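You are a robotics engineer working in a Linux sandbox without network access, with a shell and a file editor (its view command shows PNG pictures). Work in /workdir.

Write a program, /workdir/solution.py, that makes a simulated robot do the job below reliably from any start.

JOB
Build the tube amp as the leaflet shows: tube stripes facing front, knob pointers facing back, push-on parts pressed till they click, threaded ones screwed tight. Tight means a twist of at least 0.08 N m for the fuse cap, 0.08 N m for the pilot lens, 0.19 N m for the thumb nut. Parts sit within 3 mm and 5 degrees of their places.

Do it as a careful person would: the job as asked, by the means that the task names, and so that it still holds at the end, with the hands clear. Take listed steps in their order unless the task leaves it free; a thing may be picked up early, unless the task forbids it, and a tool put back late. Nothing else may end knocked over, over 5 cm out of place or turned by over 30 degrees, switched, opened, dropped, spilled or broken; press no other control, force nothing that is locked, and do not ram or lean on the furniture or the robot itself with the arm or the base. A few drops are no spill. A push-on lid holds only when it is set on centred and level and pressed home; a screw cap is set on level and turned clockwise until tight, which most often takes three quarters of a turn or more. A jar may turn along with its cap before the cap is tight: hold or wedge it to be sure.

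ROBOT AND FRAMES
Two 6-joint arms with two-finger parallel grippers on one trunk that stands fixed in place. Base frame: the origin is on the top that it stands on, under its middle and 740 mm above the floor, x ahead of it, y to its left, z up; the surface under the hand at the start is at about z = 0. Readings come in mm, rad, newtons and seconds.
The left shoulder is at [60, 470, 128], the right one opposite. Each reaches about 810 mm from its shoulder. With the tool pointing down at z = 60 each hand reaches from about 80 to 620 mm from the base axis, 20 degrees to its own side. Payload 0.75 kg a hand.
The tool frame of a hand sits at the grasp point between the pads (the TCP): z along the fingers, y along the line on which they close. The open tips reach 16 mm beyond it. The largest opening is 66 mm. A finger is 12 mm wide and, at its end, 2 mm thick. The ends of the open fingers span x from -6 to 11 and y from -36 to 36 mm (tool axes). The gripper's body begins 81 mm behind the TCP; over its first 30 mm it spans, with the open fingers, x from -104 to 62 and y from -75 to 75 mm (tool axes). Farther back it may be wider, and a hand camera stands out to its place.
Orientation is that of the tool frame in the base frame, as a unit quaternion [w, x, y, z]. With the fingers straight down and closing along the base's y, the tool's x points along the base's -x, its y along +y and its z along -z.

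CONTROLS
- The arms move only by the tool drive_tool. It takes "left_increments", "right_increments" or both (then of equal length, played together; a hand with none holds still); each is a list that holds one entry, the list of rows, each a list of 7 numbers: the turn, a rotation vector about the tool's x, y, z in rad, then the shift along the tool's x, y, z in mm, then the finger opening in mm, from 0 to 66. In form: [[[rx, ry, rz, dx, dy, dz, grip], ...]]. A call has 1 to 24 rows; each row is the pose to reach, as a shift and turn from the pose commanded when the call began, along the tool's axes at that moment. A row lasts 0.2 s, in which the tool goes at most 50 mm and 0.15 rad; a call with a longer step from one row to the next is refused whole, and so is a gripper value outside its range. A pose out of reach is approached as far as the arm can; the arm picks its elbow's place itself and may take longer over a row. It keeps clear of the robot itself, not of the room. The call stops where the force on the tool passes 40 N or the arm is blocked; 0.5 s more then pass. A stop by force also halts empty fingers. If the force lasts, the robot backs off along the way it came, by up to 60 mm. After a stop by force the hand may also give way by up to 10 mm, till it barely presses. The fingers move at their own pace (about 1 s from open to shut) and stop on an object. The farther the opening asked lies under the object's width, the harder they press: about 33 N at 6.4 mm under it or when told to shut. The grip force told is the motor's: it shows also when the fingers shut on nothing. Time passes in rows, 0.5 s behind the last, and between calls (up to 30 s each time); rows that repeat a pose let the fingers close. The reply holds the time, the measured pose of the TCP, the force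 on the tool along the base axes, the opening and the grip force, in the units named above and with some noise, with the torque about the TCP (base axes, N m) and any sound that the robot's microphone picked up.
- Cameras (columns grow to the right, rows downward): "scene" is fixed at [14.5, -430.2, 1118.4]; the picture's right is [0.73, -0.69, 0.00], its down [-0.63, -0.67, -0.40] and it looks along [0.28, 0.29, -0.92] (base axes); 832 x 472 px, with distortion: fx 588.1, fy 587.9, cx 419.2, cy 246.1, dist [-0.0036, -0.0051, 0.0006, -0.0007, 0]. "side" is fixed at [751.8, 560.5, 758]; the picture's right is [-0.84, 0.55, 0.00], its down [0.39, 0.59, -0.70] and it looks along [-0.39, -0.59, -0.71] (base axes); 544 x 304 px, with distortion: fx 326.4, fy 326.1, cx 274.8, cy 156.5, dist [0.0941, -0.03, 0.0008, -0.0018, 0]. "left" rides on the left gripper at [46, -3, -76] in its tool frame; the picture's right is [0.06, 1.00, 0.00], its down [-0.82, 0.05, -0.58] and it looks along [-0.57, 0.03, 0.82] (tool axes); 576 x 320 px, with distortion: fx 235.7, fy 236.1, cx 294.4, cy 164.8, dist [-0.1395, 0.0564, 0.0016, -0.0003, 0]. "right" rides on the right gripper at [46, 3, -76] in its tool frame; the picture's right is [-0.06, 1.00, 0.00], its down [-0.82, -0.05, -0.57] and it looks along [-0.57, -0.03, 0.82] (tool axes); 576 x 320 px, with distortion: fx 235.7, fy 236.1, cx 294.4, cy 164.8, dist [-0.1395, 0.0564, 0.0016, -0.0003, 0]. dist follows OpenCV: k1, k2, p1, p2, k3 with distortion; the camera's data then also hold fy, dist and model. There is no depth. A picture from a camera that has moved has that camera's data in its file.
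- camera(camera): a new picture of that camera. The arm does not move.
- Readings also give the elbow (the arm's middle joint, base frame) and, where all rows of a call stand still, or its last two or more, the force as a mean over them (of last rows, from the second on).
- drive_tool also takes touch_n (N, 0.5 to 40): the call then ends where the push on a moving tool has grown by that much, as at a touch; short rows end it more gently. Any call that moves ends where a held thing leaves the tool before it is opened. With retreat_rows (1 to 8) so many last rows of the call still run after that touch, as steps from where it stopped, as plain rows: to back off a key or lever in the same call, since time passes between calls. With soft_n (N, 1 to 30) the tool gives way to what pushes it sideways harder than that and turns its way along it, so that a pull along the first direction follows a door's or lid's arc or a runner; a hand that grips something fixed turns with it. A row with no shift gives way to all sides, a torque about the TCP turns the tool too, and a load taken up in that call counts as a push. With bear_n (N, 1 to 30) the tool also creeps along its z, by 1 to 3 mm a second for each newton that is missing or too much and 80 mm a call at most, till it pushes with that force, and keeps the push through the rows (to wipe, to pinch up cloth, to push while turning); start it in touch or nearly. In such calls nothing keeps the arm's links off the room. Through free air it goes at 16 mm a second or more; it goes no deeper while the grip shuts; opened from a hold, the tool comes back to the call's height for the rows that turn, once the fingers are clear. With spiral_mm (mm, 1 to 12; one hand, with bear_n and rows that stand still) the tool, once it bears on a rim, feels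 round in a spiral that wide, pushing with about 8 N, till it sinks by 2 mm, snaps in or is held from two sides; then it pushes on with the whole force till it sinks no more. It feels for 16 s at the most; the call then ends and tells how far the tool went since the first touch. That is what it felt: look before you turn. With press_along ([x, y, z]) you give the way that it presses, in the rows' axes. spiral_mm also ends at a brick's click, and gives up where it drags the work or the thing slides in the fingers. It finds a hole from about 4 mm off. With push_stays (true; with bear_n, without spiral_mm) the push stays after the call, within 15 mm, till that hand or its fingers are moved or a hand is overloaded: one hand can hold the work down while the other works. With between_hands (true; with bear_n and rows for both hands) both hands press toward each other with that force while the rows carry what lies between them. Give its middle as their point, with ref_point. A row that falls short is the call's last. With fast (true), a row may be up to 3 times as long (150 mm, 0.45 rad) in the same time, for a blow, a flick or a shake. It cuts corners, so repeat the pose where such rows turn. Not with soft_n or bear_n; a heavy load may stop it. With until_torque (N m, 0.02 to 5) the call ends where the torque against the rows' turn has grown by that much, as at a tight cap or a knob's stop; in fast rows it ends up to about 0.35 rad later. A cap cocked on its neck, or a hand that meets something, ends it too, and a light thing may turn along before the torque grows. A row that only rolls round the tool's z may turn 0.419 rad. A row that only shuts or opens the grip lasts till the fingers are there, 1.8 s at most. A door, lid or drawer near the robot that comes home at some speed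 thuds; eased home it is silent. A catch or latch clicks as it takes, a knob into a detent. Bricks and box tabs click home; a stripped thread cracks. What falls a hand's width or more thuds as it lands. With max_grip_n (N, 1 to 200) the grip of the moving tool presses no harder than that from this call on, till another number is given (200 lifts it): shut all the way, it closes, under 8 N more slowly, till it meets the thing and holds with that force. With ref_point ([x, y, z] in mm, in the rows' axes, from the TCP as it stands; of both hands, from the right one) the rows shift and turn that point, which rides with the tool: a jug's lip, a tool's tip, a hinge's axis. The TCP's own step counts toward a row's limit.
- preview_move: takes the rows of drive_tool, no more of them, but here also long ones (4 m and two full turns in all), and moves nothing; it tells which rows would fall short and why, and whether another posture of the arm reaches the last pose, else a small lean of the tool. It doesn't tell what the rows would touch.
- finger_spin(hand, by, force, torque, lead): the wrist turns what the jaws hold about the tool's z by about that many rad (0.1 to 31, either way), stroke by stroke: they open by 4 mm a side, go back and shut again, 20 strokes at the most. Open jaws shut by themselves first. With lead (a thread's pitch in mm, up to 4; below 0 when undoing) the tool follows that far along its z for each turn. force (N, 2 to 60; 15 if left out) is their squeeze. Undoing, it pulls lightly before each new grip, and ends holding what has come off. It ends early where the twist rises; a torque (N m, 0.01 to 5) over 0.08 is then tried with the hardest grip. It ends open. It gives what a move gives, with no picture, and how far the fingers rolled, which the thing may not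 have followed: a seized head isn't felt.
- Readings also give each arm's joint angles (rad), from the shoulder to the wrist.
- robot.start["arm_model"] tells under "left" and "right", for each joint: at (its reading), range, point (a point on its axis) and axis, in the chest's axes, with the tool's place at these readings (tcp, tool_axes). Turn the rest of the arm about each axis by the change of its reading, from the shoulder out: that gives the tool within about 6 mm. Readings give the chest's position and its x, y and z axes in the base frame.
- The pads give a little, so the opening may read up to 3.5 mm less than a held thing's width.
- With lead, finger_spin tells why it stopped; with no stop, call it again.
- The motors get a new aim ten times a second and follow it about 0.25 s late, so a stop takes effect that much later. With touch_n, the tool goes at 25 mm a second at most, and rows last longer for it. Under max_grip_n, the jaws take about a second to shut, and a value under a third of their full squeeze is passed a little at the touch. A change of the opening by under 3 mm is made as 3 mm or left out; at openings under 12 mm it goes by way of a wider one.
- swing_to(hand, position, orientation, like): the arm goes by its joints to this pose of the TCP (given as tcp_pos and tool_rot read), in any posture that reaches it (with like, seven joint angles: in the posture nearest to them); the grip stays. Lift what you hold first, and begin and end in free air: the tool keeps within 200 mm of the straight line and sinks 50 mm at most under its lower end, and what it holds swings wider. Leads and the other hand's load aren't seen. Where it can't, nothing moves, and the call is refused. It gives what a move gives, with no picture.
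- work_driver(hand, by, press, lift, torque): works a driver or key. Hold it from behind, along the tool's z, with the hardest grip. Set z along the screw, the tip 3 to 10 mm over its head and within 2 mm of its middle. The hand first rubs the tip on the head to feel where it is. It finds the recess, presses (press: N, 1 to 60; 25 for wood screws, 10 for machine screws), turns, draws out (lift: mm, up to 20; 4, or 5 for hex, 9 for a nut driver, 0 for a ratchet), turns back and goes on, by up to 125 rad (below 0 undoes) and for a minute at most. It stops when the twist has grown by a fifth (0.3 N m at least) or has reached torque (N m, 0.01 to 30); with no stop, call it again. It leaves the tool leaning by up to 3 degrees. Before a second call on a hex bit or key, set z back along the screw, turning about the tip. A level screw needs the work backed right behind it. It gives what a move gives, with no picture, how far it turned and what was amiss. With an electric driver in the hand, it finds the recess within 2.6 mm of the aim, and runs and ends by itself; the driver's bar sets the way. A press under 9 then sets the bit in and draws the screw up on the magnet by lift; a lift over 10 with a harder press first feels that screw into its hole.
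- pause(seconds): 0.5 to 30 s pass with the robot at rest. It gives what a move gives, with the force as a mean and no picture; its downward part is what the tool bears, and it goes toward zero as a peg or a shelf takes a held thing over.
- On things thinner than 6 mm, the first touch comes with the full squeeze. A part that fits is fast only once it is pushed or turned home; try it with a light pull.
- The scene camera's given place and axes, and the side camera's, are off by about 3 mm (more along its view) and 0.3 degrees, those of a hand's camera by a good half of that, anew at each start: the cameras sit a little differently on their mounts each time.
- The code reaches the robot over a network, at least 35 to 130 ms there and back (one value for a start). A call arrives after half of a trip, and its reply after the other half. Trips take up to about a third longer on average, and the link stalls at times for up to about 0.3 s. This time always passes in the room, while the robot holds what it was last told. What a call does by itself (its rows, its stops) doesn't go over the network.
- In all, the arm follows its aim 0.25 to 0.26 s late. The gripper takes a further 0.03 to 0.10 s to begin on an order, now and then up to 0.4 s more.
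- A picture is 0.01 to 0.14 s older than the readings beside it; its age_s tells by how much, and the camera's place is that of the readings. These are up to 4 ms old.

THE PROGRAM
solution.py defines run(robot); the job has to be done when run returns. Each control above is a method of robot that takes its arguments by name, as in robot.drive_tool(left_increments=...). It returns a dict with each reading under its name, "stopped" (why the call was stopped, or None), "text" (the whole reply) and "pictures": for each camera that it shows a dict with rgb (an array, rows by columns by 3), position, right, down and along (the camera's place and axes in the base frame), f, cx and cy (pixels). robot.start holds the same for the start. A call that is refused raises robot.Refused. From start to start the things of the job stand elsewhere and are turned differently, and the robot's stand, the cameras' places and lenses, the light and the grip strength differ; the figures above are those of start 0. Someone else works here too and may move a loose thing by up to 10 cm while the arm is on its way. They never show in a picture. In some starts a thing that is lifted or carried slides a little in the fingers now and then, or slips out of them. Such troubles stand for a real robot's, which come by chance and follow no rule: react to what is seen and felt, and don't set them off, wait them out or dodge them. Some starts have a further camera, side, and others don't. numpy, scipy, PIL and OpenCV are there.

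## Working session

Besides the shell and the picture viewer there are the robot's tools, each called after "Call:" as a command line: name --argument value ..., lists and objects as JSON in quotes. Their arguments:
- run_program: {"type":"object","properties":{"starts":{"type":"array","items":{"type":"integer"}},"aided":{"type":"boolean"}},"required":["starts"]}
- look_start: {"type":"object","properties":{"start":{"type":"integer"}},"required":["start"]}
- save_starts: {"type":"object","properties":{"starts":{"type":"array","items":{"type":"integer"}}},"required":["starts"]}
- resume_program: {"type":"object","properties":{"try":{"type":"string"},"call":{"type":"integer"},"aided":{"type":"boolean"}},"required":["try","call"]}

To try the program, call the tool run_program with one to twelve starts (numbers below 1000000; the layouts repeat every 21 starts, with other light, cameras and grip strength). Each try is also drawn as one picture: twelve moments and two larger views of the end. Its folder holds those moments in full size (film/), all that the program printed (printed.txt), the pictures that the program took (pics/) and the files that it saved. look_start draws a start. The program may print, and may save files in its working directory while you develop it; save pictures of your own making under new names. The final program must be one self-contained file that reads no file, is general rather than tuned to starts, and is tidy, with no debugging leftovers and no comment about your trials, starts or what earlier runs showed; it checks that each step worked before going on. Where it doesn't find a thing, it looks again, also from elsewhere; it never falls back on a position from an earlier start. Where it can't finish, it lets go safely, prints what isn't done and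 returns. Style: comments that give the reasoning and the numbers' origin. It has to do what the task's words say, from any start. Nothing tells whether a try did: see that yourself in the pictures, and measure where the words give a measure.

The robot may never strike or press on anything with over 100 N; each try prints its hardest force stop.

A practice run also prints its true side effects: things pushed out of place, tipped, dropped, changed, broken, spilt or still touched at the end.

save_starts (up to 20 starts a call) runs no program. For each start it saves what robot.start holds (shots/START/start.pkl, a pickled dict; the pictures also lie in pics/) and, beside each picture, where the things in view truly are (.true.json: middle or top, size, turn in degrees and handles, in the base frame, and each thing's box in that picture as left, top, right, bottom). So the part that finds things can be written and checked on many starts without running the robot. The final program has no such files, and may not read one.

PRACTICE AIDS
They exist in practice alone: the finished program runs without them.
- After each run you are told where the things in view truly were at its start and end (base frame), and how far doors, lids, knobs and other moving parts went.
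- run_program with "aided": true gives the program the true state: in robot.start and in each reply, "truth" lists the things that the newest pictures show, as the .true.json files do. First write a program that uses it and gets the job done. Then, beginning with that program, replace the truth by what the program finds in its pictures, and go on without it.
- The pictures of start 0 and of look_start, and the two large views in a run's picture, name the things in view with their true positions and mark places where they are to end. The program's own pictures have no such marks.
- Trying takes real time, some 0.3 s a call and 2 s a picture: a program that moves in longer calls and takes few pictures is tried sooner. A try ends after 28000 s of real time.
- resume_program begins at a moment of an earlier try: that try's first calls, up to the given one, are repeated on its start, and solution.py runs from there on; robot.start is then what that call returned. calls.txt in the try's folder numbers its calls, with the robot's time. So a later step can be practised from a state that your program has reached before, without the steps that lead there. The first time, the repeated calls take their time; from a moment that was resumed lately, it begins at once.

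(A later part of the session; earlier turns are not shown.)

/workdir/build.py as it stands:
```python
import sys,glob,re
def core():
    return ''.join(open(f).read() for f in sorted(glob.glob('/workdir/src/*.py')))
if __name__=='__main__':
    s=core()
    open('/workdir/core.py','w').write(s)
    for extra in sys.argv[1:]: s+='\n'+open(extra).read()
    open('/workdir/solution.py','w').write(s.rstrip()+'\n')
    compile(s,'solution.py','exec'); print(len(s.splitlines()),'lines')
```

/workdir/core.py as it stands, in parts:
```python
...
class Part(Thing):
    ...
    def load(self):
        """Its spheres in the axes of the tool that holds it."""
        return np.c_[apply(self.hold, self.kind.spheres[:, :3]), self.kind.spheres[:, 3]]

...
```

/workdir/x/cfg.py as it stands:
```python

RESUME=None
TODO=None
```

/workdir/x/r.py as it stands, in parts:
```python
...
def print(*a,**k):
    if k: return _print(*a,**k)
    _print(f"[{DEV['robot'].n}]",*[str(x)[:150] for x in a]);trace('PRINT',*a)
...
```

```bash
cd /workdir && cat src/d_shapes.py && cat x/dev.py && cat x/r.py && cat go.sh
```

```text
# ------------------------------------------------------------------------------------------------
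# What the things look like
# ------------------------------------------------------------------------------------------------
# All sizes come from fitting these models to close hand-camera pictures taken from many sides.

class Printed:
    """A shape whose edges and dots lie on its top, so that the same ones show from anywhere above."""

    def __init__(self, edges, dots=()):
        self.edges, self.dots = np.vstack(edges), np.reshape(dots, (-1, 3))

    def marks(self, eye):
        return self.edges, self.dots

    def sketches(self, frames, eye):
        return frames, self.edges[::1 + len(self.edges) // 150], None


class Turned:
    """A shape that is round about its z. Its origin is the middle of its lower end."""

    def __init__(self, outline, rims, bends=(), glass=None, paints=(), mark=()):
        """Outline, rims and bends are pairs of z and radius. The outline bounds what is opaque, from the
        bottom up. Rims always show as edges; bends, the soft corners of a dome, only where the sight grazes
        them. Glass is a clear wall: z from, z to and radius. Paints are z, radius and colour of places on
        the surface. The mark is the edges of a stripe or pointer."""
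        self.outline = np.array(outline, float)
        self.height = self.outline[-1, 0]
        self.walls = [(*low, *high) for low, high in zip(self.outline, self.outline[1:]) if high[0] - low[0] > 1.4]
        if glass:
            self.walls.append((glass[0], glass[2], glass[1], glass[2]))
        self.rims, self.bends = (np.vstack([np.zeros((0, 7))] + [ring(0, 0, z, r, 0, int(8 + 2.4 * r)) for z, r in circles])
                                 for circles in (rims, bends))
        self.mark = np.vstack(mark) if mark else None
        spots = np.array([(r * np.cos(a), r * np.sin(a), z, PAINTS.index(paint))
                          for z, r, paint in paints for a in rad([-50, -25, 0, 25, 50])])
        # For searching: a fixed number of edge points and painted spots, as seen from every 10 degrees of height.
        self.edge_table, self.spot_table = [], []
        for angle in rad(np.arange(5, 180, 10)):
            eye = 300 * (np.sin(angle) * X + np.cos(angle) * Z) + self.height / 2 * Z
            edges, shown = self.marks(eye)[0], ~self.covers(spots[:, :3], eye)
            self.edge_table.append(edges[np.linspace(0, len(edges) - 1, 60).astype(int)])
            self.spot_table.append(np.c_[spots[:, :3], np.where(shown, spots[:, 3], -1)])
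        self.edge_table, self.spot_table = np.array(self.edge_table), np.array(self.spot_table)

    def facing(self, points, eye, dz):
        """Above zero where the wall dz higher than each point is turned toward the eye."""
        z, radius = points[:, 2] + dz, np.hypot(points[:, 0], points[:, 1])
        slope = (np.interp(z + 0.01, *self.outline.T) - np.interp(z - 0.01, *self.outline.T)) / 0.02
        return (np.c_[points[:, :2], -slope * radius] * (eye - points)).sum(1)

    def covers(self, points, eye):
        """Whether the shape hides these points of its own from the eye."""
        ray = points[..., None, :] + unit(eye - points)[..., None, :] * np.geomspace(1, 70, 16)[:, None]
        radius = np.interp(ray[..., 2], *self.outline.T, left=0, right=0)
        return (np.hypot(ray[..., 0], ray[..., 1]) < radius - 0.2).any(-1)

    def marks(self, eye):
        """The edges that an eye at this place sees, and no dots."""
        grazed = self.facing(self.bends[:, :3], eye, -0.1) * self.facing(self.bends[:, :3], eye, 0.1) < 0
        edges = [self.rims, self.bends[grazed]]
        for z0, r0, z1, r1 in self.walls:
            graze = (r0 + (r1 - r0) / (z1 - z0) * (eye[2] - z0)) / np.hypot(*eye[:2])
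            for side in (-1, 1) * int(abs(graze) < 1):
                a = np.arctan2(eye[1], eye[0]) + side * np.arccos(graze)
                out, count = np.array([np.cos(a), np.sin(a), 0]), int(np.ceil((z1 - z0) / 2.5))
                edges.append(line(r0 * out + z0 * Z, r1 * out + z1 * Z, 0, 2 * count + 1)[1::2])
        edges = np.vstack(edges)
        return edges[~self.covers(edges[:, :3], eye)], np.zeros((0, 3))

    def shows_mark(self, eyes, cosine=0.3):
        """Whether the mark is turned well toward these eyes: a pointer lies on the top, a stripe on the wall."""
        middle = self.mark[:, :3].mean(0)
        outward = Z if middle[2] >= self.height else unit(middle * [1, 1, 0])
        return unit(eyes - middle) @ outward > cosine

    def sketches(self, frames, eye):
        """The frames turned to face the eye, and the tabled edges and spots for each."""
        x, y, z = np.einsum("ni,nij->jn", eye - place_of(frames), frames[:, :3, :3])
        row = np.minimum(np.arctan2(np.hypot(x, y), z - self.height / 2) // rad(10), 17).astype(int)
        return frames @ turn(Z, np.arctan2(y, x)), self.edge_table[row], self.spot_table[row]


class Marked:
    """A turned shape together with its stripe or pointer, once it is known roughly where that is."""

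    def __init__(self, shape):
        self.shape = shape

    def marks(self, eye):
        edges, dots = self.shape.marks(eye)
        return np.vstack([edges] + [self.shape.mark] * int(self.shape.shows_mark(eye))), dots


def rectangle(x, y, z, polarity=0, count=25, corner=6):
    """Edge points of a level rectangle with these half sides, without its corners."""
    corners = np.array([(-x, -y, z), (x, -y, z), (x, y, z), (-x, y, z)], float)
    return np.vstack([line(a + corner * unit(b - a), b - corner * unit(b - a), polarity, count)
                      for a, b in zip(corners, np.roll(corners, -1, 0))])


# The chassis's frame lies on the table under the middle octal socket; x runs to the right and y to the back.
PLATE = 56.0
FUSE_AT, LENS_AT = (-155.0, -82.0), (157.0, -82.0)
KNOBS_AT = [(x, -72.0) for x in (34.0, 73.0, 112.0)]
SMALL_AT = [(x, -60.0) for x in (-104.0, -58.0, -12.0)]
CLAMPS_AT = [(x, 74.0) for x in (-29.0, 29.0)]
OCTALS_AT = [(x, 0.0) for x in (-58.0, 0.0, 58.0)]
POSTS_AT = [(x, 0.0) for x in (-104.0, 104.0)]
FUSE_TOP, LENS_TOP, SHAFT_TOP, SMALL_TOP, CLAMP_TOP, OCTAL_TOP = 79.0, 66.0, 70.0, 64.5, 68.0, 71.0
POST_TOP, STUD_TOP = 160.0, 180.0

CHASSIS = Printed(
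    [ring(*at, OCTAL_TOP - 0.55, 17.8, 0, 40) for at in OCTALS_AT]
    + [ring(*at, SMALL_TOP, 12.1, -1) for at in SMALL_AT] + [ring(*at, SMALL_TOP - 1, 6.2, 1, 20) for at in SMALL_AT]
    + [ring(*at, CLAMP_TOP, 15.7, 1, 36) for at in CLAMPS_AT]
    + [ring(*FUSE_AT, FUSE_TOP, 8.9, 0, 20), ring(*LENS_AT, LENS_TOP - 0.4, 10, 0, 20), ring(*LENS_AT, LENS_TOP, 7.5, 0, 20),
       line((-178.8, 105, 53.5), (-178.8, -105, 53.5), -1), line((178.8, -105, 53.5), (178.8, 105, 53.5), -1),
       line((170, 110.1, 52), (-170, 110.1, 52), -1, 40), line((-170, -110.1, 52), (170, -110.1, 52), -1, 40)],
    # Printed dots round the knob shafts, and the octal sockets' pin holes but for the two beside the keyway.
    [(x + 16.2 * np.sin(a), y + 16.2 * np.cos(a), PLATE) for x, y in KNOBS_AT for a in rad(np.arange(-135, 136, 27))]
    + [(x + 8.9 * np.cos(a), y + 8.9 * np.sin(a), OCTAL_TOP) for x, y in OCTALS_AT for a in rad(np.arange(-22.5, 203, 45))])
CHASSIS_BODY = box((-184, 184), (-110, 110), (0, PLATE))
CHASSIS_FITTINGS = (
    [box((side * 88, side * 171), (63, 96), (PLATE, PLATE + 62)) for side in (-1, 1)]
    + [box((side * 99, side * 160), (50, 108), (PLATE, PLATE + 54)) for side in (-1, 1)]
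    + [cylinder(*at, (PLATE, POST_TOP), 7) for at in POSTS_AT] + [cylinder(*at, (POST_TOP, STUD_TOP), 3) for at in POSTS_AT]
    + [cylinder(*at, (PLATE, OCTAL_TOP), 18) for at in OCTALS_AT] + [cylinder(*at, (PLATE, SMALL_TOP), 12) for at in SMALL_AT]
    + [cylinder(*at, (PLATE, CLAMP_TOP), 18) for at in CLAMPS_AT] + [cylinder(*at, (PLATE, SHAFT_TOP), 3) for at in KNOBS_AT]
    + [cylinder(*FUSE_AT, (PLATE, FUSE_TOP), 9), cylinder(*LENS_AT, (PLATE, LENS_TOP), 10)])

# Two boards hold the parts: one has rings for the tubes, the other rings for fuse and lens and rests for the guard.
BOARD_TOP = 8.0
BOARD_BODY = box((-126, 126), (-99, 99), (0, BOARD_TOP))
SMALL_RINGS, BIG_RINGS = ([(x, y) for y in (-62.0, 0.0, 62.0)] for x in (-96.0, -32.0))
FUSE_RING, LENS_RING = (90.0, 68.0), (90.0, 12.0)
TUBE_BOARD = Printed([rectangle(126, 99, BOARD_TOP, 0, 30)] + [ring(*at, 16, 13.3, 1, 12) for at in SMALL_RINGS]
                     + [ring(*at, 23.5, 18, 1, 12) for at in BIG_RINGS])
TUBE_BOARD_FITTINGS = [cylinder(*at, (0, 16), 13.5) for at in SMALL_RINGS] + [cylinder(*at, (0, 23.5), 18) for at in BIG_RINGS]
KNOB_BOARD = Printed([rectangle(126, 99, BOARD_TOP, 0, 30), ring(*FUSE_RING, 30, 8.9, 0, 20), ring(*FUSE_RING, 30, 3.7, 0, 10),
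                      ring(*LENS_RING, 16, 10.4, 0, 20), ring(*LENS_RING, 16, 6.4, 0, 14)])
KNOB_BOARD_FITTINGS = ([cylinder(*FUSE_RING, (0, 30), 9), cylinder(*LENS_RING, (0, 16), 10.5)]
                       + [box((x - 6, x + 6), (-90, -30), (0, 20)) for x in (-65, 65)])

# The leaflet stands on a wedge, 422 wide, and leans back by 28 degrees. Its frame lies at the middle of its foot.
LEAN = turn(Y, rad(28))
LEAFLET = Printed([moved_edges(LEAN, edges) for edges in (line((0, 205, 1), (0, -205, 1), -1, 60),
                                                          line((0, 211, 10), (0, 211, 200)), line((0, -211, 10), (0, -211, 200)))])
LEAFLET_BODY = box((0, 150), (-213, 213), (-80, 310)).moved(LEAN)


def octal_tube(height, base):
    """A big tube: spigot, base with its stripe, and in the glass a mica disc, the anode and a mirror dome."""
    dome = [(height - 8, 13.4), (height - 4, 11.2)]
    return Turned([(0, 4), (14, 4), (14, 15.8), (34, 15.8), (34, 4), (42, 4), (42, 13), (42.6, 13), (42.6, 7),
                   (height - 12.3, 7), (height - 12.3, 14.2), *dome, (height + 0.8, 0)],
                  [(14, 15.8), (34, 15.8), (42.6, 13), (42.6, 7), (height - 12.3, 14.2)], dome, (34, height - 11, 14.3),
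                  [(20, 15.8, base), (28, 15.8, base), (52, 7, "dark"), (height - 22, 7, "dark")],
                  [line((3.1, -16.1, 17), (3.1, -16.1, 32), -1, 10), line((-3.1, -16.1, 32), (-3.1, -16.1, 17), -1, 10)])


GUARD_BODY = box((-118, 118), (-23, 23), (0, 8))
LENS_DOME = [(20.3, 8.3), (22.7, 6.9), (24.1, 3.9)]
SMALL_DOME = [(46.4, 10), (50.8, 7.6)]
SHAPES = {
    "fuse cap": Turned([(0, 3), (21.3, 3), (21.3, 12.1), (35, 12.1)], [(0, 3), (21.3, 12.1), (35, 12.1)],
                       paints=[(2, 3, "glint"), (19, 3, "glint"), (28, 12.1, "grey"), (35, 6, "grey")]),
    "pilot lens": Turned([(0, 6), (7, 6), (7, 11.7), (18, 11.7), (18, 9.1), *LENS_DOME, (24.6, 0)],
                         [(0, 6), (7, 6), (7, 11.7), (18, 11.7), (18, 9.1)], LENS_DOME,
                         paints=[(*at, "green") for at in LENS_DOME] + [(3, 6, "glint"), (12, 11.7, "glint")]),
    "knob": Turned([(0, 12.5), (2, 12.5), (2, 10.9), (18, 10.3)], [(0, 3.2), (1, 12.5), (18, 10.3)],
                   paints=[(0, 8, "dark"), (1, 12.5, "dark"), (7, 10.7, "dark"), (13, 10.5, "dark"), (18, 7, "grey")],
                   # So many points, because the pointer's edges are far clearer than the black outline.
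                   mark=[line((1.3, 1.5, 18.7), (1.3, 10, 18.7), -1, 100), line((-1.3, 10, 18.7), (-1.3, 1.5, 18.7), -1, 100)]),
    "small tube": Turned([(0, 1), (14, 1), (14, 9.3), (14.5, 9.3), (14.5, 5.1), (43.6, 5.1), (43.6, 10.3), *SMALL_DOME, (54.7, 0)],
                         [(14.5, 9.3), (14.5, 5.1), (43.6, 10.3)], SMALL_DOME, (7, 45, 10.5),
                         [(z, 5.1, "dark") for z in (19, 26, 33)] + [(52.5, 4, "grey")]),
    "shield": Turned([(0, 14.8), (10, 14.8), (13, 14.3), (60.2, 14.3), (62, 13)], [(0, 14.8), (0, 13.5), (62, 13), (62, 6.7)],
                     [(60.2, 14.3)], paints=[(z, 14.3, "red") for z in (15, 31, 47)] + [(62, 10, "red")]),
    "capacitor": Turned([(0, 13), (1, 14), (75, 14), (76, 13)], [(76, 11.5)], [(0, 13), (1, 14), (75, 14), (76, 13)],
                        paints=[(z, 14, "blue") for z in (15, 38, 61)] + [(0, 6, "blue"), (76, 6, "grey")]),
    "power tube": octal_tube(92, "dark"),
    "rectifier": octal_tube(84, "orange"),
    "guard": Printed([rectangle(118, 23, 8, 0, 20)] + [ring(x, 0, 8, 3.6, 0, 14) for x in (-104, 104)]
                     + [line((x + 2.6 * side, -14 * side, 8.4), (x + 2.6 * side, 14 * side, 8.4), -1, 4)
                        for x in np.arange(-78, 79, 12) for side in (-1, 1)]),
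    "thumb nut": Turned([(0, 7), (4, 7), (4, 12.8), (14, 12.8)], [(0, 3.1), (0, 7), (4, 12.8), (14, 12.8), (14, 3.1)],
                        paints=[(4, 10, "brass"), (9, 12.8, "brass"), (14, 10, "brass"), (14, 6, "brass")]),
}




# ---- development wrapper: logs pictures, calls and state
import pickle,time,sys,os,json,traceback,builtins
np.set_printoptions(precision=1,suppress=True,linewidth=220)
LOG=[];MOT=[];SNAP=[];TR=open('trace.txt','w') if __name__!='core' else sys.stdout;DEV={}
TNAMES={'tube shield':'shield','filter capacitor':'capacitor','power tube':'power tube','rectifier tube':'rectifier','small tube':'small tube','amp knob':'knob','tube guard':'guard'}
def trace(*a): print(f"[{DEV['robot'].n}]",*a,file=TR,flush=True)
def things(r):
    t=r.get('truth');return t if isinstance(t,list) or t is None else t['things']
def extra(r):
    L=[l for l in r['text'].split('\n') if not l.startswith(('left_','right_','time','chest','truth','stops so')) and 'joints allow' not in l]
    return ' | '.join(l[:300].split('; the commanded')[0] for l in L if l.strip())
def stack(): return '>'.join(f.name for f in traceback.extract_stack() if f.filename==stack.__code__.co_filename and f.name not in('stack','call','run','wrapped','drive','follow','glide','<lambda>','run0','<module>','logged_look'))
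class Logged:
    def __init__(s,robot): s.r=robot;s.start=robot.start;s.n=0;s.last=robot.start;s.truth=things(robot.start);DEV['robot']=s
    def __getattr__(s,name):
        f=getattr(s.r,name)
        if name=='Refused': return f
        def call(**kw):
            r=f(**kw);s.n+=1;s.truth=things(r) or s.truth
            if name!='camera':
                s.last=r;h='left' if 'left_increments' in kw else 'right';o={k:(np.round(v,2).tolist() if isinstance(v,list) else v) for k,v in kw.items() if 'increments' not in k}
                a=DEV['cell'].arms[h=='right'] if 'cell' in DEV else None;rows=kw.get(h+'_increments',[[]])[0]
                q=r[h+'_tool_rot'];MOT.append(dict(n=s.n,h=h,rows=rows,o=o,name=name,r={k:r[k] for k in r if k.startswith(h) or k in('stopped','time')},tag=stack(),text=extra(r)))
                q=r[h+'_tool_rot'];R=Rotation.from_quat([*q[1:],q[0]]).as_matrix();T=a.tool_at(solve_joints(a.shoulder,pose(r[h+'_tcp_pos'],R))) if a else np.eye(4)
                if a and a.__dict__.get('errors') is not None and DEV['cell'].chassis.frame is not None: T=inv(DEV['cell'].chassis.frame)@T
                trace('   ',h[0],'>'.join(stack().split('>')[-2:]),len(rows),o or '',f"t{r['time']:.0f} p{place_of(T)} w{r[h+'_width']} F{np.array(r[h+'_ft_force'])} Tz{np.dot(r[h+'_wrist_torque'],R[:,2]):.2f}/{r[h+'_wrist_torque'][2]:.2f}",extra(r))
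            return r
        return call
def state(c):
    j=DEV.get('job');S=j.seats if j else []
    return dict(call=DEV['robot'].n,arms=[{k:np.copy(getattr(a,k)) for k in('errors','doubt','friction','opening','command')} for a in c.arms],
      stands=[(s.frame,s.doubt) for s in(c.chassis,*c.boards,c.leaflet)],unseen=bool(c.unseen),mistakes=[(k.name,p) for k,p in c.mistakes],fast=[s.fast for s in S],
      parts=[dict(kind=p.kind.name,frame=p.frame,doubt=p.doubt.copy(),hold=p.hold,seat=S.index(p.seat) if p.seat else None,marked=isinstance(p.shape,Marked),sure=p.sure) for p in c.parts])
def restore(j,st):
    c=j.cell
    for a,d in zip(c.arms,st['arms']):
        for k in('errors','doubt','friction','opening'): v=d[k];setattr(a,k,v if v.ndim else float(v))
        a.command=a.joints+a.friction-SAG
    for s,(f,d) in zip((c.chassis,*c.boards,c.leaflet),st['stands']): s.frame,s.doubt=f,d
    c.parts=[];c.unseen=[]
    for s,f in zip(j.seats,st.get('fast',[])): s.fast=f
    for d in st['parts']:
        p=Part(KINDS[d['kind']],d['frame']);p.doubt=d['doubt'];p.sure=d.get('sure',d['seat'] is not None);c.parts.append(p)
        if d['marked']: p.shape=Marked(p.kind.shape)
        if d['seat'] is not None: p.seat=j.seats[d['seat']];p.seat.part=p
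    c.mistakes=[(KINDS[k],p) for k,p in st.get('mistakes',[])]
def begin(robot,resume=None):
    """resume=(try folder, call): the state saved at that call"""
    robot=Logged(robot)
    if resume:
        now=robot.start;robot.start=pickle.load(open(f"/workdir/shots/{int(resume[0].split('start')[1])%21}/start.pkl",'rb'))
        d=pickle.load(open(f'/workdir/runs/{resume[0]}/log.pkl','rb'));robot.start=dict(robot.start,**d['start']);robot.n=resume[1]
    j=Job(robot)
    if resume:
        r=robot.pause(seconds=0.5)
        for a in j.cell.arms: a.note(r)
        restore(j,[s for s in d['log']+d['snap'] if s['call']==resume[1]][-1]);SNAP.extend(s for s in d['snap'] if s['call']<=resume[1])
    return j
def snap(j): SNAP.append(state(j.cell));dump()
_jinit=Job.__init__
def _j(j,robot): _jinit(j,robot);DEV['job']=j
Job.__init__=_j
def where(p,s):
    f=inv(s.frame)@p.frame;return f"rel{place_of(f)} tilt{np.degrees(angle_between(axis_of(f),Z)):.1f} yaw{np.degrees(yaw_of(f)):.0f}"
def wrap_method(cls,name,after):
    f=getattr(cls,name)
    def wrapped(self,*a,**k):
        try: r=f(self,*a,**k)
        except Trouble as e: trace(name.upper(),'TROUBLE',e);raise
        try: trace(name.upper(),after(self,r,*a,**k))
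        except Exception as e: trace('devbug',repr(e))
        return r
    setattr(cls,name,wrapped)
def tilt_of(T): return round(np.degrees(angle_between(axis_of(T),-Z)))
wrap_method(Cell,'inspect',lambda c,r,p:f"{'' if r else 'TROUBLE the '}{describe(p)} {truth_of(p)}")
wrap_method(Cell,'examine',lambda c,r,p,v:f"{p.kind.name} v{len(v)} {[round(100*x) for x in r]}")
wrap_method(Planner,'plan',lambda s,m,p,seat:f"{p.kind.name} {m.arm.side} cost {m.cost:.1f} tilt {tilt_of(p.frame@m.grasp)}/{tilt_of(m.seat.frame@m.spin@m.grasp)} at {apply(m.grasp,[[PAD,0,7.5]])[0]} to {'seat' if m.seat is seat else place_of(m.seat.frame)} stroke {m.stroke:.1f}")
wrap_method(Planner,'plan_stroke',lambda s,m,p:f"{m.arm.side} cost {m.cost:.1f} tilt {tilt_of(m.grasp)} stroke {m.stroke:.1f}")
wrap_method(Fitter,'sight',lambda s,r,p,v,*a:f"{r} {getattr(p,'share',0) or 0:.2f} moved {getattr(p,'moved',0)} {where(p,p.seat) if p.seat else ''} {truth_of(p)}")
_refine=Thing.refine
def _r(t,*a,**k):
    f=t.frame;t.share=_refine(t,*a,**k);d=twist_between(f,t.frame);t.moved=np.r_[np.degrees(d[:3]),d[3:]];return t.share
Thing.refine=_r
_look=Cell.look
def logged_look(c,arm):
    v=_look(c,arm);LOG.append(dict(state(c),side=arm.side,frame=v.frame,vdoubt=v.doubt,joints=v.joints,tracked=v.tracked,width=arm.width,tool=arm.tool,tag=stack(),truth=DEV['robot'].truth))
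    trace('  look',arm.side[0],'tracked' if v.tracked else '');return v
Cell.look=logged_look
_init=Cell.__init__
def _i(c,robot): _init(c,robot);DEV['cell']=c
Cell.__init__=_i
def truth_of(p,frame=None):
    c=DEV['cell'];T=DEV['robot'].truth
    if not T: return ''
    DEV['tc']=tc=([t for t in T if t['name']=='amp chassis'] or [DEV.get('tc')])[0]
    if tc is None: return ''
    g=c.chassis.frame@inv(shift(*tc['centre'][:2])@turn(Z,rad(tc['yaw']))@shift(0,1));f=inv(g)@(p.frame if frame is None else frame)
    mid=apply(f,[[0,0,p.kind.height/2]])[0];ts=sorted([t for t in T if TNAMES.get(t['name'])==p.kind.name],key=lambda t:norm(mid-t['centre']))
    if not ts or norm(mid-ts[0]['centre'])>60: return ''
    t=ts[0];return f"TRUE-est {t['centre']-mid} tilt {t['tilt']}/{np.degrees(angle_between(axis_of(f),Z)):.0f}"+(f" yaw {np.degrees(wrap(rad(t['yaw'])-yaw_of(f))):.0f}" if p.kind.marked or not p.kind.round else '')
def describe(p): return f"{p.kind.name}@{p.core.round()} ax{(axis_of(p.frame)*100).round()}"
def dump(): pickle.dump(dict(log=LOG,mot=MOT,snap=SNAP,start={k:x if k!='pictures' else {n:{a:b for a,b in p.items() if a!='rgb'} for n,p in x.items()} for k,x in DEV['robot'].start.items()}),open('log.pkl','wb'))
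def held(arm):
    p=arm.part;f=arm.tool@p.hold;return f
def rel(f,s): f=inv(s.frame)@f;return f"rel{place_of(f)} tilt{np.degrees(angle_between(axis_of(f),Z)):.1f} yaw{np.degrees(yaw_of(f)):.0f}"
wrap_method(Fitter,'set_in',lambda s,r,p,m:rel(held(m.arm),m.seat))
wrap_method(Fitter,'press',lambda s,r,a,*k:f"{r} "+(rel(held(a),a.part.seat) if a.part else ''))
wrap_method(Fitter,'stroke',lambda s,r,a,p,*k:f"{r} "+rel(held(a),p.seat))
wrap_method(Planner,'plan_push',lambda s,r,p:f"{describe(p)} {r[0].side} tilt {tilt_of(r[1])} at {place_of(r[1])} push {r[2]}")
wrap_method(Planner,'plan_press',lambda s,r,p,o:f"{r[0].side} tilt {tilt_of(r[1])}")
_fill=Job.fill
def _f(j,s):
    i=j.seats.index(s);trace('SEAT',i,s.kind.name)
    try: _fill(j,s)
    except Trouble as e: trace('FILL TROUBLE',e);raise
    DONE.append(f"{i}@{DEV['robot'].n}");snap(j)
Job.fill=_f;DONE=[]
_print=print
def print(*a,**k):
    if k: return _print(*a,**k)
    _print(f"[{DEV['robot'].n}]",*[str(x)[:150] for x in a]);trace('PRINT',*a)
wrap_method(Job,'check_seated',lambda j,r,s,a:f"{r and round(r,1)} {where(s.part,s)} {truth_of(s.part)}")
wrap_method(Cell,'find_parts',lambda c,r,*a:'missing '+str([k.name for k in KINDS.values() if c.missing(k)])+' '+' '.join(describe(p) for p in r if len(r)<4 or p.kind.count==1))
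def run(robot):
    j=begin(robot,RESUME);c=j.cell;t0=time.process_time();w0=time.time()
    try:
        if not RESUME: j.persist(c.get_to_know,j.empty_hands);snap(j);DONE.append(f"known@{DEV['robot'].n}")
        for i in TODO or range(19):
            s=j.seats[i]
            if not s.fast and not j.persist(lambda:j.fill(s),lambda:j.recover(s)) and not s.filled: raise Trouble('seat %d'%i)
            j.empty_hands()
    except Trouble as e: print('GAVE UP',e)
    except Exception as e: _print('CRASH',repr(e),[(f.name,f.lineno) for f in traceback.extract_tb(e.__traceback__)][-4:])
    try: j.withdraw()
    except Exception as e: _print('withdraw',repr(e))
    dump();_print(DONE[-1:],len(DONE),f'cpu {time.process_time()-t0:.0f} wall {time.time()-w0:.0f}');trace('DONE',*DONE)
#!/bin/bash
# go.sh "RESUME" "TODO" [extra]
printf "\nRESUME=$1\nTODO=$2\n" > x/cfg.py; python3 build.py x/dev.py x/cfg.py x/r.py $3
```

```bash
cd /workdir && ls runs | tail -12; cat runs/035*/trace.txt | grep -o "heard[^|]*" | sort | uniq -c | sort -rn | head -20; cat sm.sh tr.sh; python3 - <<'E'
import pickle,glob
d=pickle.load(open(glob.glob('runs/035*123*/log.pkl')[0],'rb'))
for m in d['mot']:
    if 'pop' in m['text'] or 'reach' in m['text']: print(m['n'],m['text'][:400])
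E
```

```text
033_start7
033_start8
033_start9
034_start0
035_start105
035_start117
035_start118
035_start119
035_start122
035_start123
035_start124
035_start125
    109 heard: snap
      4 heard: snap 
      2 heard: pop
      1 heard: pop 
#!/bin/bash
# sm.sh run pattern [width]
grep -E "$2" runs/$1/trace.txt | sed 's/ \+/ /g; s/\[ /[/g; s/stopped in row/STOP/; s/(right hand)//; s/(left hand)//; s/(the readings are from after the stop)//; s/{.bear_n[^}]*}//; s/the \(left\|right\) tool went since the first touch/went/; s/{.until_torque.: /{/; s/{.max_grip_n.: /{g/' | cut -c1-${3:-170}
#!/bin/bash
# tr.sh run from to  : trace lines between calls
awk -v a=$2 -v b=$3 '{n=substr($1,2)+0; if(n>=a&&n<=b)print}' runs/$1/trace.txt | sed 's/ \+/ /g; s/\[ /[/g; s/stopped in row/STOP/; s/(right hand)//; s/(left hand)//; s/(the readings are from after the stop)//' | cut -c1-${4:-190}
845 heard: pop
```

```bash
cd /workdir && cat runs/03[0-5]*/trace.txt | grep -o "out of reach[^|]*\|fell short[^|]*\|falls short[^|]*\|stopped[^|]*" | sed 's/[0-9.-]\+/N/g' | sort | uniq -c | sort -rn | head -20; sed -n 1,170p src/a_geometry.py | head -60; cat src/b_body.py
```

```text
    103 stopped in row N (right hand): the torque grew by the amount asked
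     44 stopped in row N (right hand): it sank and bears again, or is held from two sides
     37 stopped in row N (left hand): the torque grew by the amount asked
     28 stopped in row N (left hand): it sank and bears again, or is held from two sides
     28 out of reach, approached as far as the arm can: row N (row N: the arm would meet the robot's body; short by N mm and N rad)
     18 stopped: stopped in row N (right hand): the force on the tool passed its limit at N N (the readings are from after the stop); the commanded pose is now the measured one
     11 out of reach, approached as far as the arm can: row N (row N: joint N at its end (N is at the shoulder); short by N mm and N rad)
     10 stopped in row N (right hand): the force on the tool passed its limit at N N (the readings are from after the stop)
      9 stopped: stopped in row N (right hand): the force on the tool passed its limit at N N (the readings are from after the stop); the commanded pose is now the measured oneN
      5 out of reach, approached as far as the arm can: row N (row N: the arm can't take that pose from this posture; short by N mm and N rad)
      4 stopped in row N (left hand): the force on the tool passed its limit at N N (the readings are from after the stop)
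      2 stopped on its way: stopped in row N (right hand): the held thing left the tool; the commanded pose is now the measured one
      2 stopped on its way: stopped in row N (left hand): the held thing left the tool; the commanded pose is now the measured one
      1 stopped on its way: stopped in row N (right hand): the held thing left the tool; the commanded pose is now the measured oneN
      1 stopped on its way: stopped in row N (left hand): the held thing left the tool; the commanded pose is now the measured oneN
      1 stopped in row N (right hand): the held thing left the tool
      1 stopped in row N (right hand): the arm was blocked
      1 stopped in row N (left hand): the held thing left the tool
"""Builds the tube amp of the leaflet with two arms.

Units are mm, rad, N and s. A pose is a 4 x 4 matrix; "world" is the base frame as the cameras see it.
"""
import itertools
from dataclasses import dataclass, field

import cv2
import numpy as np
from scipy.linalg import block_diag
from scipy.spatial.transform import Rotation

# ------------------------------------------------------------------------------------------------
# Geometry
# ------------------------------------------------------------------------------------------------

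X, Y, Z = np.eye(3)
rad = np.radians
norm = np.linalg.norm
inv = np.linalg.inv


class Trouble(Exception):
    """A step did not work; its caller may try it again in another way."""


def unit(v):
    return v / np.maximum(norm(v, axis=-1, keepdims=True), 1e-12)


def angle_between(a, b):
    return np.arccos(np.clip((unit(a) * unit(b)).sum(-1), -1, 1))


def wrap(angle):
    return (angle + np.pi) % (2 * np.pi) - np.pi


def pose(position=(0, 0, 0), rotation=np.eye(3)):
    """One pose, or a stack of them."""
    position = np.asarray(position, float)
    out = np.zeros(np.broadcast_shapes(position.shape[:-1], rotation.shape[:-2]) + (4, 4))
    out[..., :3, :3], out[..., :3, 3], out[..., 3, 3] = rotation, position, 1
    return out


def shift(x=0.0, y=0.0, z=0.0):
    return pose(np.stack(np.broadcast_arrays(x, y, z), -1))


def rotation(vector):
    vector = np.asarray(vector, float)
    return Rotation.from_rotvec(vector.reshape(-1, 3)).as_matrix().reshape(vector.shape[:-1] + (3, 3))


def rotation_vector(matrix):
    return Rotation.from_matrix(matrix.reshape(-1, 3, 3)).as_rotvec().reshape(matrix.shape[:-2] + (3,))


def turn(axis, angle):

# ------------------------------------------------------------------------------------------------
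# The arms' and hands' shape
# ------------------------------------------------------------------------------------------------

# Link lengths as in robot.start["arm_model"], taken at zero angles: the upper arm has a crank.
UPPER_ARM, CRANK, FOREARM, WRIST_TO_TCP = np.hypot(59.55, 300), np.arctan2(59.55, 300), 300.0, 199.8
JOINT_AXES = (Z, Y, Y, Z, Y, Z)
JOINT_LINKS = ((0, 0, 0), (0, 0, 0), (59.55, 0, 300), (0, 0, 200), (0, 0, 100), (0, 0, WRIST_TO_TCP))
# Inside the true ranges by about 0.12 rad, and away from the stretched elbow and the straight wrist.
JOINT_LOW = np.array([-2.0, -1.2, 0.45, -2.9, 0.22, -2.92])
JOINT_HIGH = np.array([2.0, 1.10, 2.9, 2.9, 2.08, 2.92])
HAND_DOWN = turn(Y, np.pi)
FULL_OPENING = 66.0
TIP, PAD = 16.0, 2.5  # the finger tips reach this far beyond the TCP, and their middle lies at this x

# A finger's sections from tip to root, measured in pictures of one hand taken by the other:
# z, x from, x to, and the inner and outer face counted from the tip's inner face.
FINGER = np.array([[16, -4, 8, 0, 2], [0, -8, 13, 1, 8], [-14, -12, 17, 2.5, 14], [-34, -20, 22, 4, 22],
                   [-55, -29, 32, 6, 27], [-78, -24, 26, 6, 27]], float)


def joint_frames(shoulder, joints):
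    """The frame after each joint; the last one is the tool's."""
    frames, frame = [], pose(shoulder)
    for i, (axis, link) in enumerate(zip(JOINT_AXES, JOINT_LINKS)):
        frame = frame @ pose(link) @ turn(axis, joints[..., i])
        frames.append(frame)
    return frames


def jacobian(shoulder, joints):
    """The tool's twist for a small turn of each joint."""
    frames = joint_frames(shoulder, joints)
    axes = np.array([frame[:3, :3] @ axis for frame, axis in zip(frames, JOINT_AXES)])
    levers = place_of(frames[-1]) - np.array([place_of(frame) for frame in frames])
    return np.hstack([axes, np.cross(axes, levers)]).T


def solve_joints(shoulder, tool):
    """Joint angles for the tool's poses with the elbow up and the wrist bent down; nan where out of reach."""
    x, y, z = np.moveaxis(place_of(tool) - WRIST_TO_TCP * axis_of(tool) - shoulder, -1, 0)
    out, far = np.hypot(x, y), np.sqrt(x * x + y * y + z * z)
    with np.errstate(invalid="ignore"):
        lift = np.arctan2(out, z) - CRANK - np.arccos((UPPER_ARM ** 2 + far ** 2 - FOREARM ** 2) / (2 * UPPER_ARM * far))
        elbow = np.pi + CRANK - np.arccos((UPPER_ARM ** 2 + FOREARM ** 2 - far ** 2) / (2 * UPPER_ARM * FOREARM))
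    waist = np.arctan2(y, x)
    m = turn(Y, -np.nan_to_num(lift + elbow)) @ turn(Z, -waist) @ tool
    return np.stack([waist, lift, elbow, np.arctan2(m[..., 1, 2], m[..., 0, 2]),
                     np.arccos(np.clip(m[..., 2, 2], -1, 1)), np.arctan2(m[..., 2, 1], -m[..., 2, 0])], -1)


def joint_slack(joints):
    """How far the tightest joint is inside its working range; below zero if it is outside.
    The wrist also keeps 50 mm off the waist's axis, over which the arm would whirl round."""
    out = UPPER_ARM * np.sin(joints[..., 1] + CRANK) + FOREARM * np.sin(joints[..., 1] + joints[..., 2])
    return np.nan_to_num(np.minimum(np.minimum(joints - JOINT_LOW, JOINT_HIGH - joints).min(-1), (out - 50) / 200), nan=-1.0)


def finger_spheres():
    """One finger, filled with spheres: rows of x, y from the inner face, z and radius."""
    rows = []
    for z in (15, 12, 8, 3, -3, -11, -21, -33, -47, -64):
        x0, x1, inner, outer = (np.interp(z, FINGER[::-1, 0], FINGER[::-1, i]) for i in range(1, 5))
        radius = (outer - inner) / 2
        count = int(np.clip(np.ceil((x1 - x0) / (2 * radius)), 3, 4))
        rows += [(x, inner + radius, z, radius) for x in np.linspace(x0 + radius, x1 - radius, count)]
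    return np.array(rows)


FINGER_SPHERES = finger_spheres()
# Rail, hand camera, camera bracket opposite it and wrist, within the task's bounds of the gripper's body.
BODY_SPHERES = np.array([(x, y, -95, 19) for x in (-22, 11) for y in np.linspace(-60, 60, 7)]
                        + [(32, 0, -86, 12), (49, 0, -85, 15), (-50, 0, -116, 18), (-66, 0, -116, 20)]
                        + [(x, y, z, 17) for x, z in ((-88, -102), (-80, -124)) for y in (-9, 9)]
                        + [(0, 0, z, 37) for z in (-125, -150, -175, -200)], float)


def hand_spheres(opening):
    """The hand as spheres in tool axes: rows of x, y, z and radius."""
    finger = FINGER_SPHERES + [0, opening / 2, 0, 0]
    return np.vstack([finger, finger * [1, -1, 1, 1], BODY_SPHERES])


def arm_spheres(shoulder, joints):
    """Centres and radii of spheres that cover the forearm and the upper arm."""
    frames = joint_frames(shoulder, joints)
    root, elbow, wrist = (place_of(frames[i])[..., None, :] for i in (1, 2, 4))
    along = np.linspace(0, 1, 8)[:, None]
    return np.concatenate([root + along * (elbow - root), elbow + along * (wrist - elbow)], -2), np.full(16, 42.0)
```

```bash
cd /workdir && grep -n "pop" runs/035*/trace.txt | cut -c1-200; echo; grep "out of reach" runs/035*/trace.txt | cut -c1-330; echo; ./tr.sh 035_start123 835 860 170
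```

```text
runs/035_start119/trace.txt:607:[500]     r pick>move_to 5  t1100 p[ 71.9 -73.8  97.8] w21.0 F[-1.7 -3.4 -5.4] Tz0.05/-0.04 heard: pop
runs/035_start123/trace.txt:1044:[845]     l set_in>relax 2  t1923 p[-105.6  -60.8  114.8] w29.1 F[ 1.3 -0.6  3.3] Tz0.07/-0.04 heard: pop
runs/035_start124/trace.txt:701:[552]     l sink>feel_for_hole 2 {'bear_n': 8, 'spiral_mm': 2, 'press_along': [0.87, 0.01, 0.5]} t1235 p[-53.6 -54.8 111.1] w29.1 F[-2.8  4.7 -0.3] Tz-0.01/0.24 the lef

runs/035_start122/trace.txt:[1135]     l screw_in>stroke 14 {'until_torque': 0.11} t2357 p[-99.5  -6.8 184.9] w25.5 F[ 5.2 -6.5  5.9] Tz0.15/0.05 left hand out of reach, approached as far as the arm can: row 5 (row 5: joint 6 at its end (1 is at the shoulder); short by 14.0 mm and 0.157 rad)
runs/035_start122/trace.txt:[1136]     l stroke>relax 20  t2359 p[-98.7  -8.7 185.2] w26.8 F[ 2.1 -1.1  1.6] Tz-0.37/-0.03 left hand out of reach, approached as far as the arm can: row 5 (row 5: joint 6 at its end (1 is at the shoulder); short by 3.0 mm and 0.07 rad)
runs/035_start122/trace.txt:[1137]     l stroke>relax 20  t2360 p[-98.6  -8.8 184.6] w26.8 F[ 4.6 -2.   3.5] Tz-0.30/-0.09 left hand out of reach, approached as far as the arm can: row 2 (row 2: joint 6 at its end (1 is at the shoulder); short by 2.0 mm and 0.122 rad)
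runs/035_start122/trace.txt:[1138]     l stroke>relax 20  t2361 p[-98.7  -8.9 184.4] w26.8 F[ 8.7 -9.4  7.1] Tz-0.42/0.09 left hand out of reach, approached as far as the arm can: row 1 (row 1: joint 6 at its end (1 is at the shoulder); short by 1.0 mm and 0.052 rad)
runs/035_start122/trace.txt:[1139]     l stroke>relax 4  t2362 p[-98.4  -9.3 185.1] w26.5 F[ 12.3 -10.8   7.6] Tz-0.36/0.07 left hand out of reach, approached as far as the arm can: row 2 (row 2: joint 6 at its end (1 is at the shoulder); short by 2.0 mm and 0.105 rad)
runs/035_start122/trace.txt:[1163]     r screw_in>stroke 13 {'until_torque': 0.11} t2421 p[-97.2   8.4 186.7] w25.2 F[16.3 14.3  1.1] Tz0.15/0.04 right hand out of reach, approached as far as the arm can: row 9 (row 9: joint 6 at its end (1 is at the shoulder); short by 2.0 mm and 0.087 rad)
runs/035_start122/trace.txt:[1164]     r stroke>relax 20  t2422 p[-96.4   8.7 185.7] w26.0 F[12.9 13.6 -0.7] Tz-0.57/0.03 right hand out of reach, approached as far as the arm can: row 3 (row 3: joint 6 at its end (1 is at the shoulder); short by 2.0 mm and 0.105 rad)
runs/035_start122/trace.txt:[1165]     r stroke>relax 20  t2423 p[-95.8   9.  184.9] w26.5 F[15.5 17.7  0.4] Tz-0.38/0.17 right hand out of reach, approached as far as the arm can: row 2 (row 2: joint 6 at its end (1 is at the shoulder); short by 2.0 mm and 0.105 rad)
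runs/035_start122/trace.txt:[1166]     r stroke>relax 20  t2424 p[-95.1   9.4 184.6] w26.5 F[16.9 20.5 -0.2] Tz-0.24/0.19 right hand out of reach, approached as far as the arm can: row 2 (row 2: joint 6 at its end (1 is at the shoulder); short by 2.0 mm and 0.105 rad)
runs/035_start122/trace.txt:[1167]     r stroke>relax 4  t2426 p[-93.4   9.7 184.9] w26.3 F[15.2 20.4 -0.3] Tz-0.28/0.24 right hand out of reach, approached as far as the arm can: row 3 (row 3: joint 6 at its end (1 is at the shoulder); short by 3.0 mm and 0.105 rad)

[835] l lower>settle 2 t1908 p[-106.8 -58.4 161.6] w29.1 F[-2.1 5.1 0.5] Tz-0.01/-0.21 
[836] l lower>settle 2 t1909 p[-106.5 -58.4 163.2] w29.1 F[5.9 -8.3 -0.3] Tz-0.01/0.12 
[837] l lower>settle 2 t1910 p[-107.1 -61. 161.5] w29.1 F[6.7 -8.2 -1.6] Tz-0.02/0.13 
[838] l lower>settle 2 t1911 p[-109.2 -59.5 163.2] w29.1 F[-0.2 -2. -6. ] Tz0.01/0.18 
[839] l lower>move_to 7 t1913 p[-107.3 -60.3 160.6] w29.1 F[1.8 0.6 4.6] Tz0.04/-0.24 
[840] l lower>sink 4 t1914 p[-108. -59.1 149.1] w29.1 F[-2.9 2.7 1.1] Tz-0.01/-0.01 
[841] l lower>move_to 12 t1917 p[-107.9 -58.6 117.5] w29.1 F[1.5 -0.5 3.8] Tz0.04/-0.25 
[842] look l tracked
[842] SIGHT True 0.93 moved [-0. 0.2 -1.4 0.4 0.7 0.4] TRUE-est [-0.6 0.1 -0.3] tilt 0/0
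[843] l lower>move_to 7 t1920 p[-106. -59.9 115.2] w29.1 F[1.4 2.7 9.8] Tz0.00/-0.20 
[844] l lower>sink 6 t1922 p[-105.6 -60.8 114.8] w29.1 F[2.5 -2.2 17.7] Tz0.12/-0.28 
[845] l set_in>relax 2 t1923 p[-105.6 -60.8 114.8] w29.1 F[1.3 -0.6 3.3] Tz0.07/-0.04 heard: pop
[846] l set_in>move_to 13 t1926 p[-106.7 -60.2 158.2] w29.1 F[-0.1 -0.7 -6.1] Tz-0.00/0.22 heard: snap
[847] l lower>settle 2 t1927 p[-106.7 -60.6 164.1] w29.1 F[-0.1 -1.9 -7. ] Tz0.03/0.18 
[848] look l tracked
[848] SIGHT True 0.76 moved [3.3 -1.5 -0.9 1.4 2.4 1.4] TRUE-est [-1.1 -0.1 -0.1] tilt 1/1
[849] l lower>settle 2 t1928 p[-106.4 -59.5 165.4] w29.1 F[-0.5 -1.7 2.2] Tz0.09/0.16 
[850] l lower>settle 2 t1929 p[-107.5 -60.9 162.6] w29.1 F[4.3 -4.6 1.5] Tz-0.02/-0.21 
[851] l lower>move_to 6 t1931 p[-107.7 -60. 157.7] w29.1 F[1.5 -0.9 5.2] Tz0.04/-0.23 
[852] l lower>sink 4 t1932 p[-107.2 -59.6 149.5] w29.1 F[-1.6 2.2 1.7] Tz-0.03/-0.11 
[853] l lower>move_to 12 t1935 p[-106.2 -61.3 117.3] w29.1 F[1. 0.1 3. ] Tz0.03/-0.23 
[854] look l tracked
[854] SIGHT True 0.76 moved [4.4 -1.2 -4.1 1. 2.8 1.5] TRUE-est [-1.1 0.2 -0.1] tilt 1/0
[855] l lower>settle 2 t1937 p[-105.7 -58.7 119.2] w29.1 F[-2.5 0.6 2.8] Tz0.07/-0.09 
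[856] l lower>settle 2 t1938 p[-107.1 -59.8 117.5] w29.1 F[5.2 -6.1 -1.8] Tz0.03/-0.21 
[857] l lower>move_to 7 t1940 p[-107.4 -60.9 115.1] w29.1 F[0.1 1. 8.2] Tz0.03/-0.25 
[858] l lower>sink 4 t1941 p[-106.5 -60.5 115. ] w29.1 F[-4. 10.1 14.2] Tz-0.04/-0.23 
[859] l sink>feel_for_hole 2 {'bear_n': 8, 'spiral_mm': 2, 'press_along': [0.71, -0.0, 0.7]} t1951 p[-106.2 -59.4 106.8] w29.1 F[-0.5 2. 2. ] Tz0.00/0.09 the left tool we
[860] l lower>sink 4 t1952 p[-106.5 -59.2 106.8] w29.1 F[-6.6 5.6 3.2] Tz-0.03/0.21 
[860] SET_IN rel[0.5 1.3 0.4] tilt0.5 yaw-20
```

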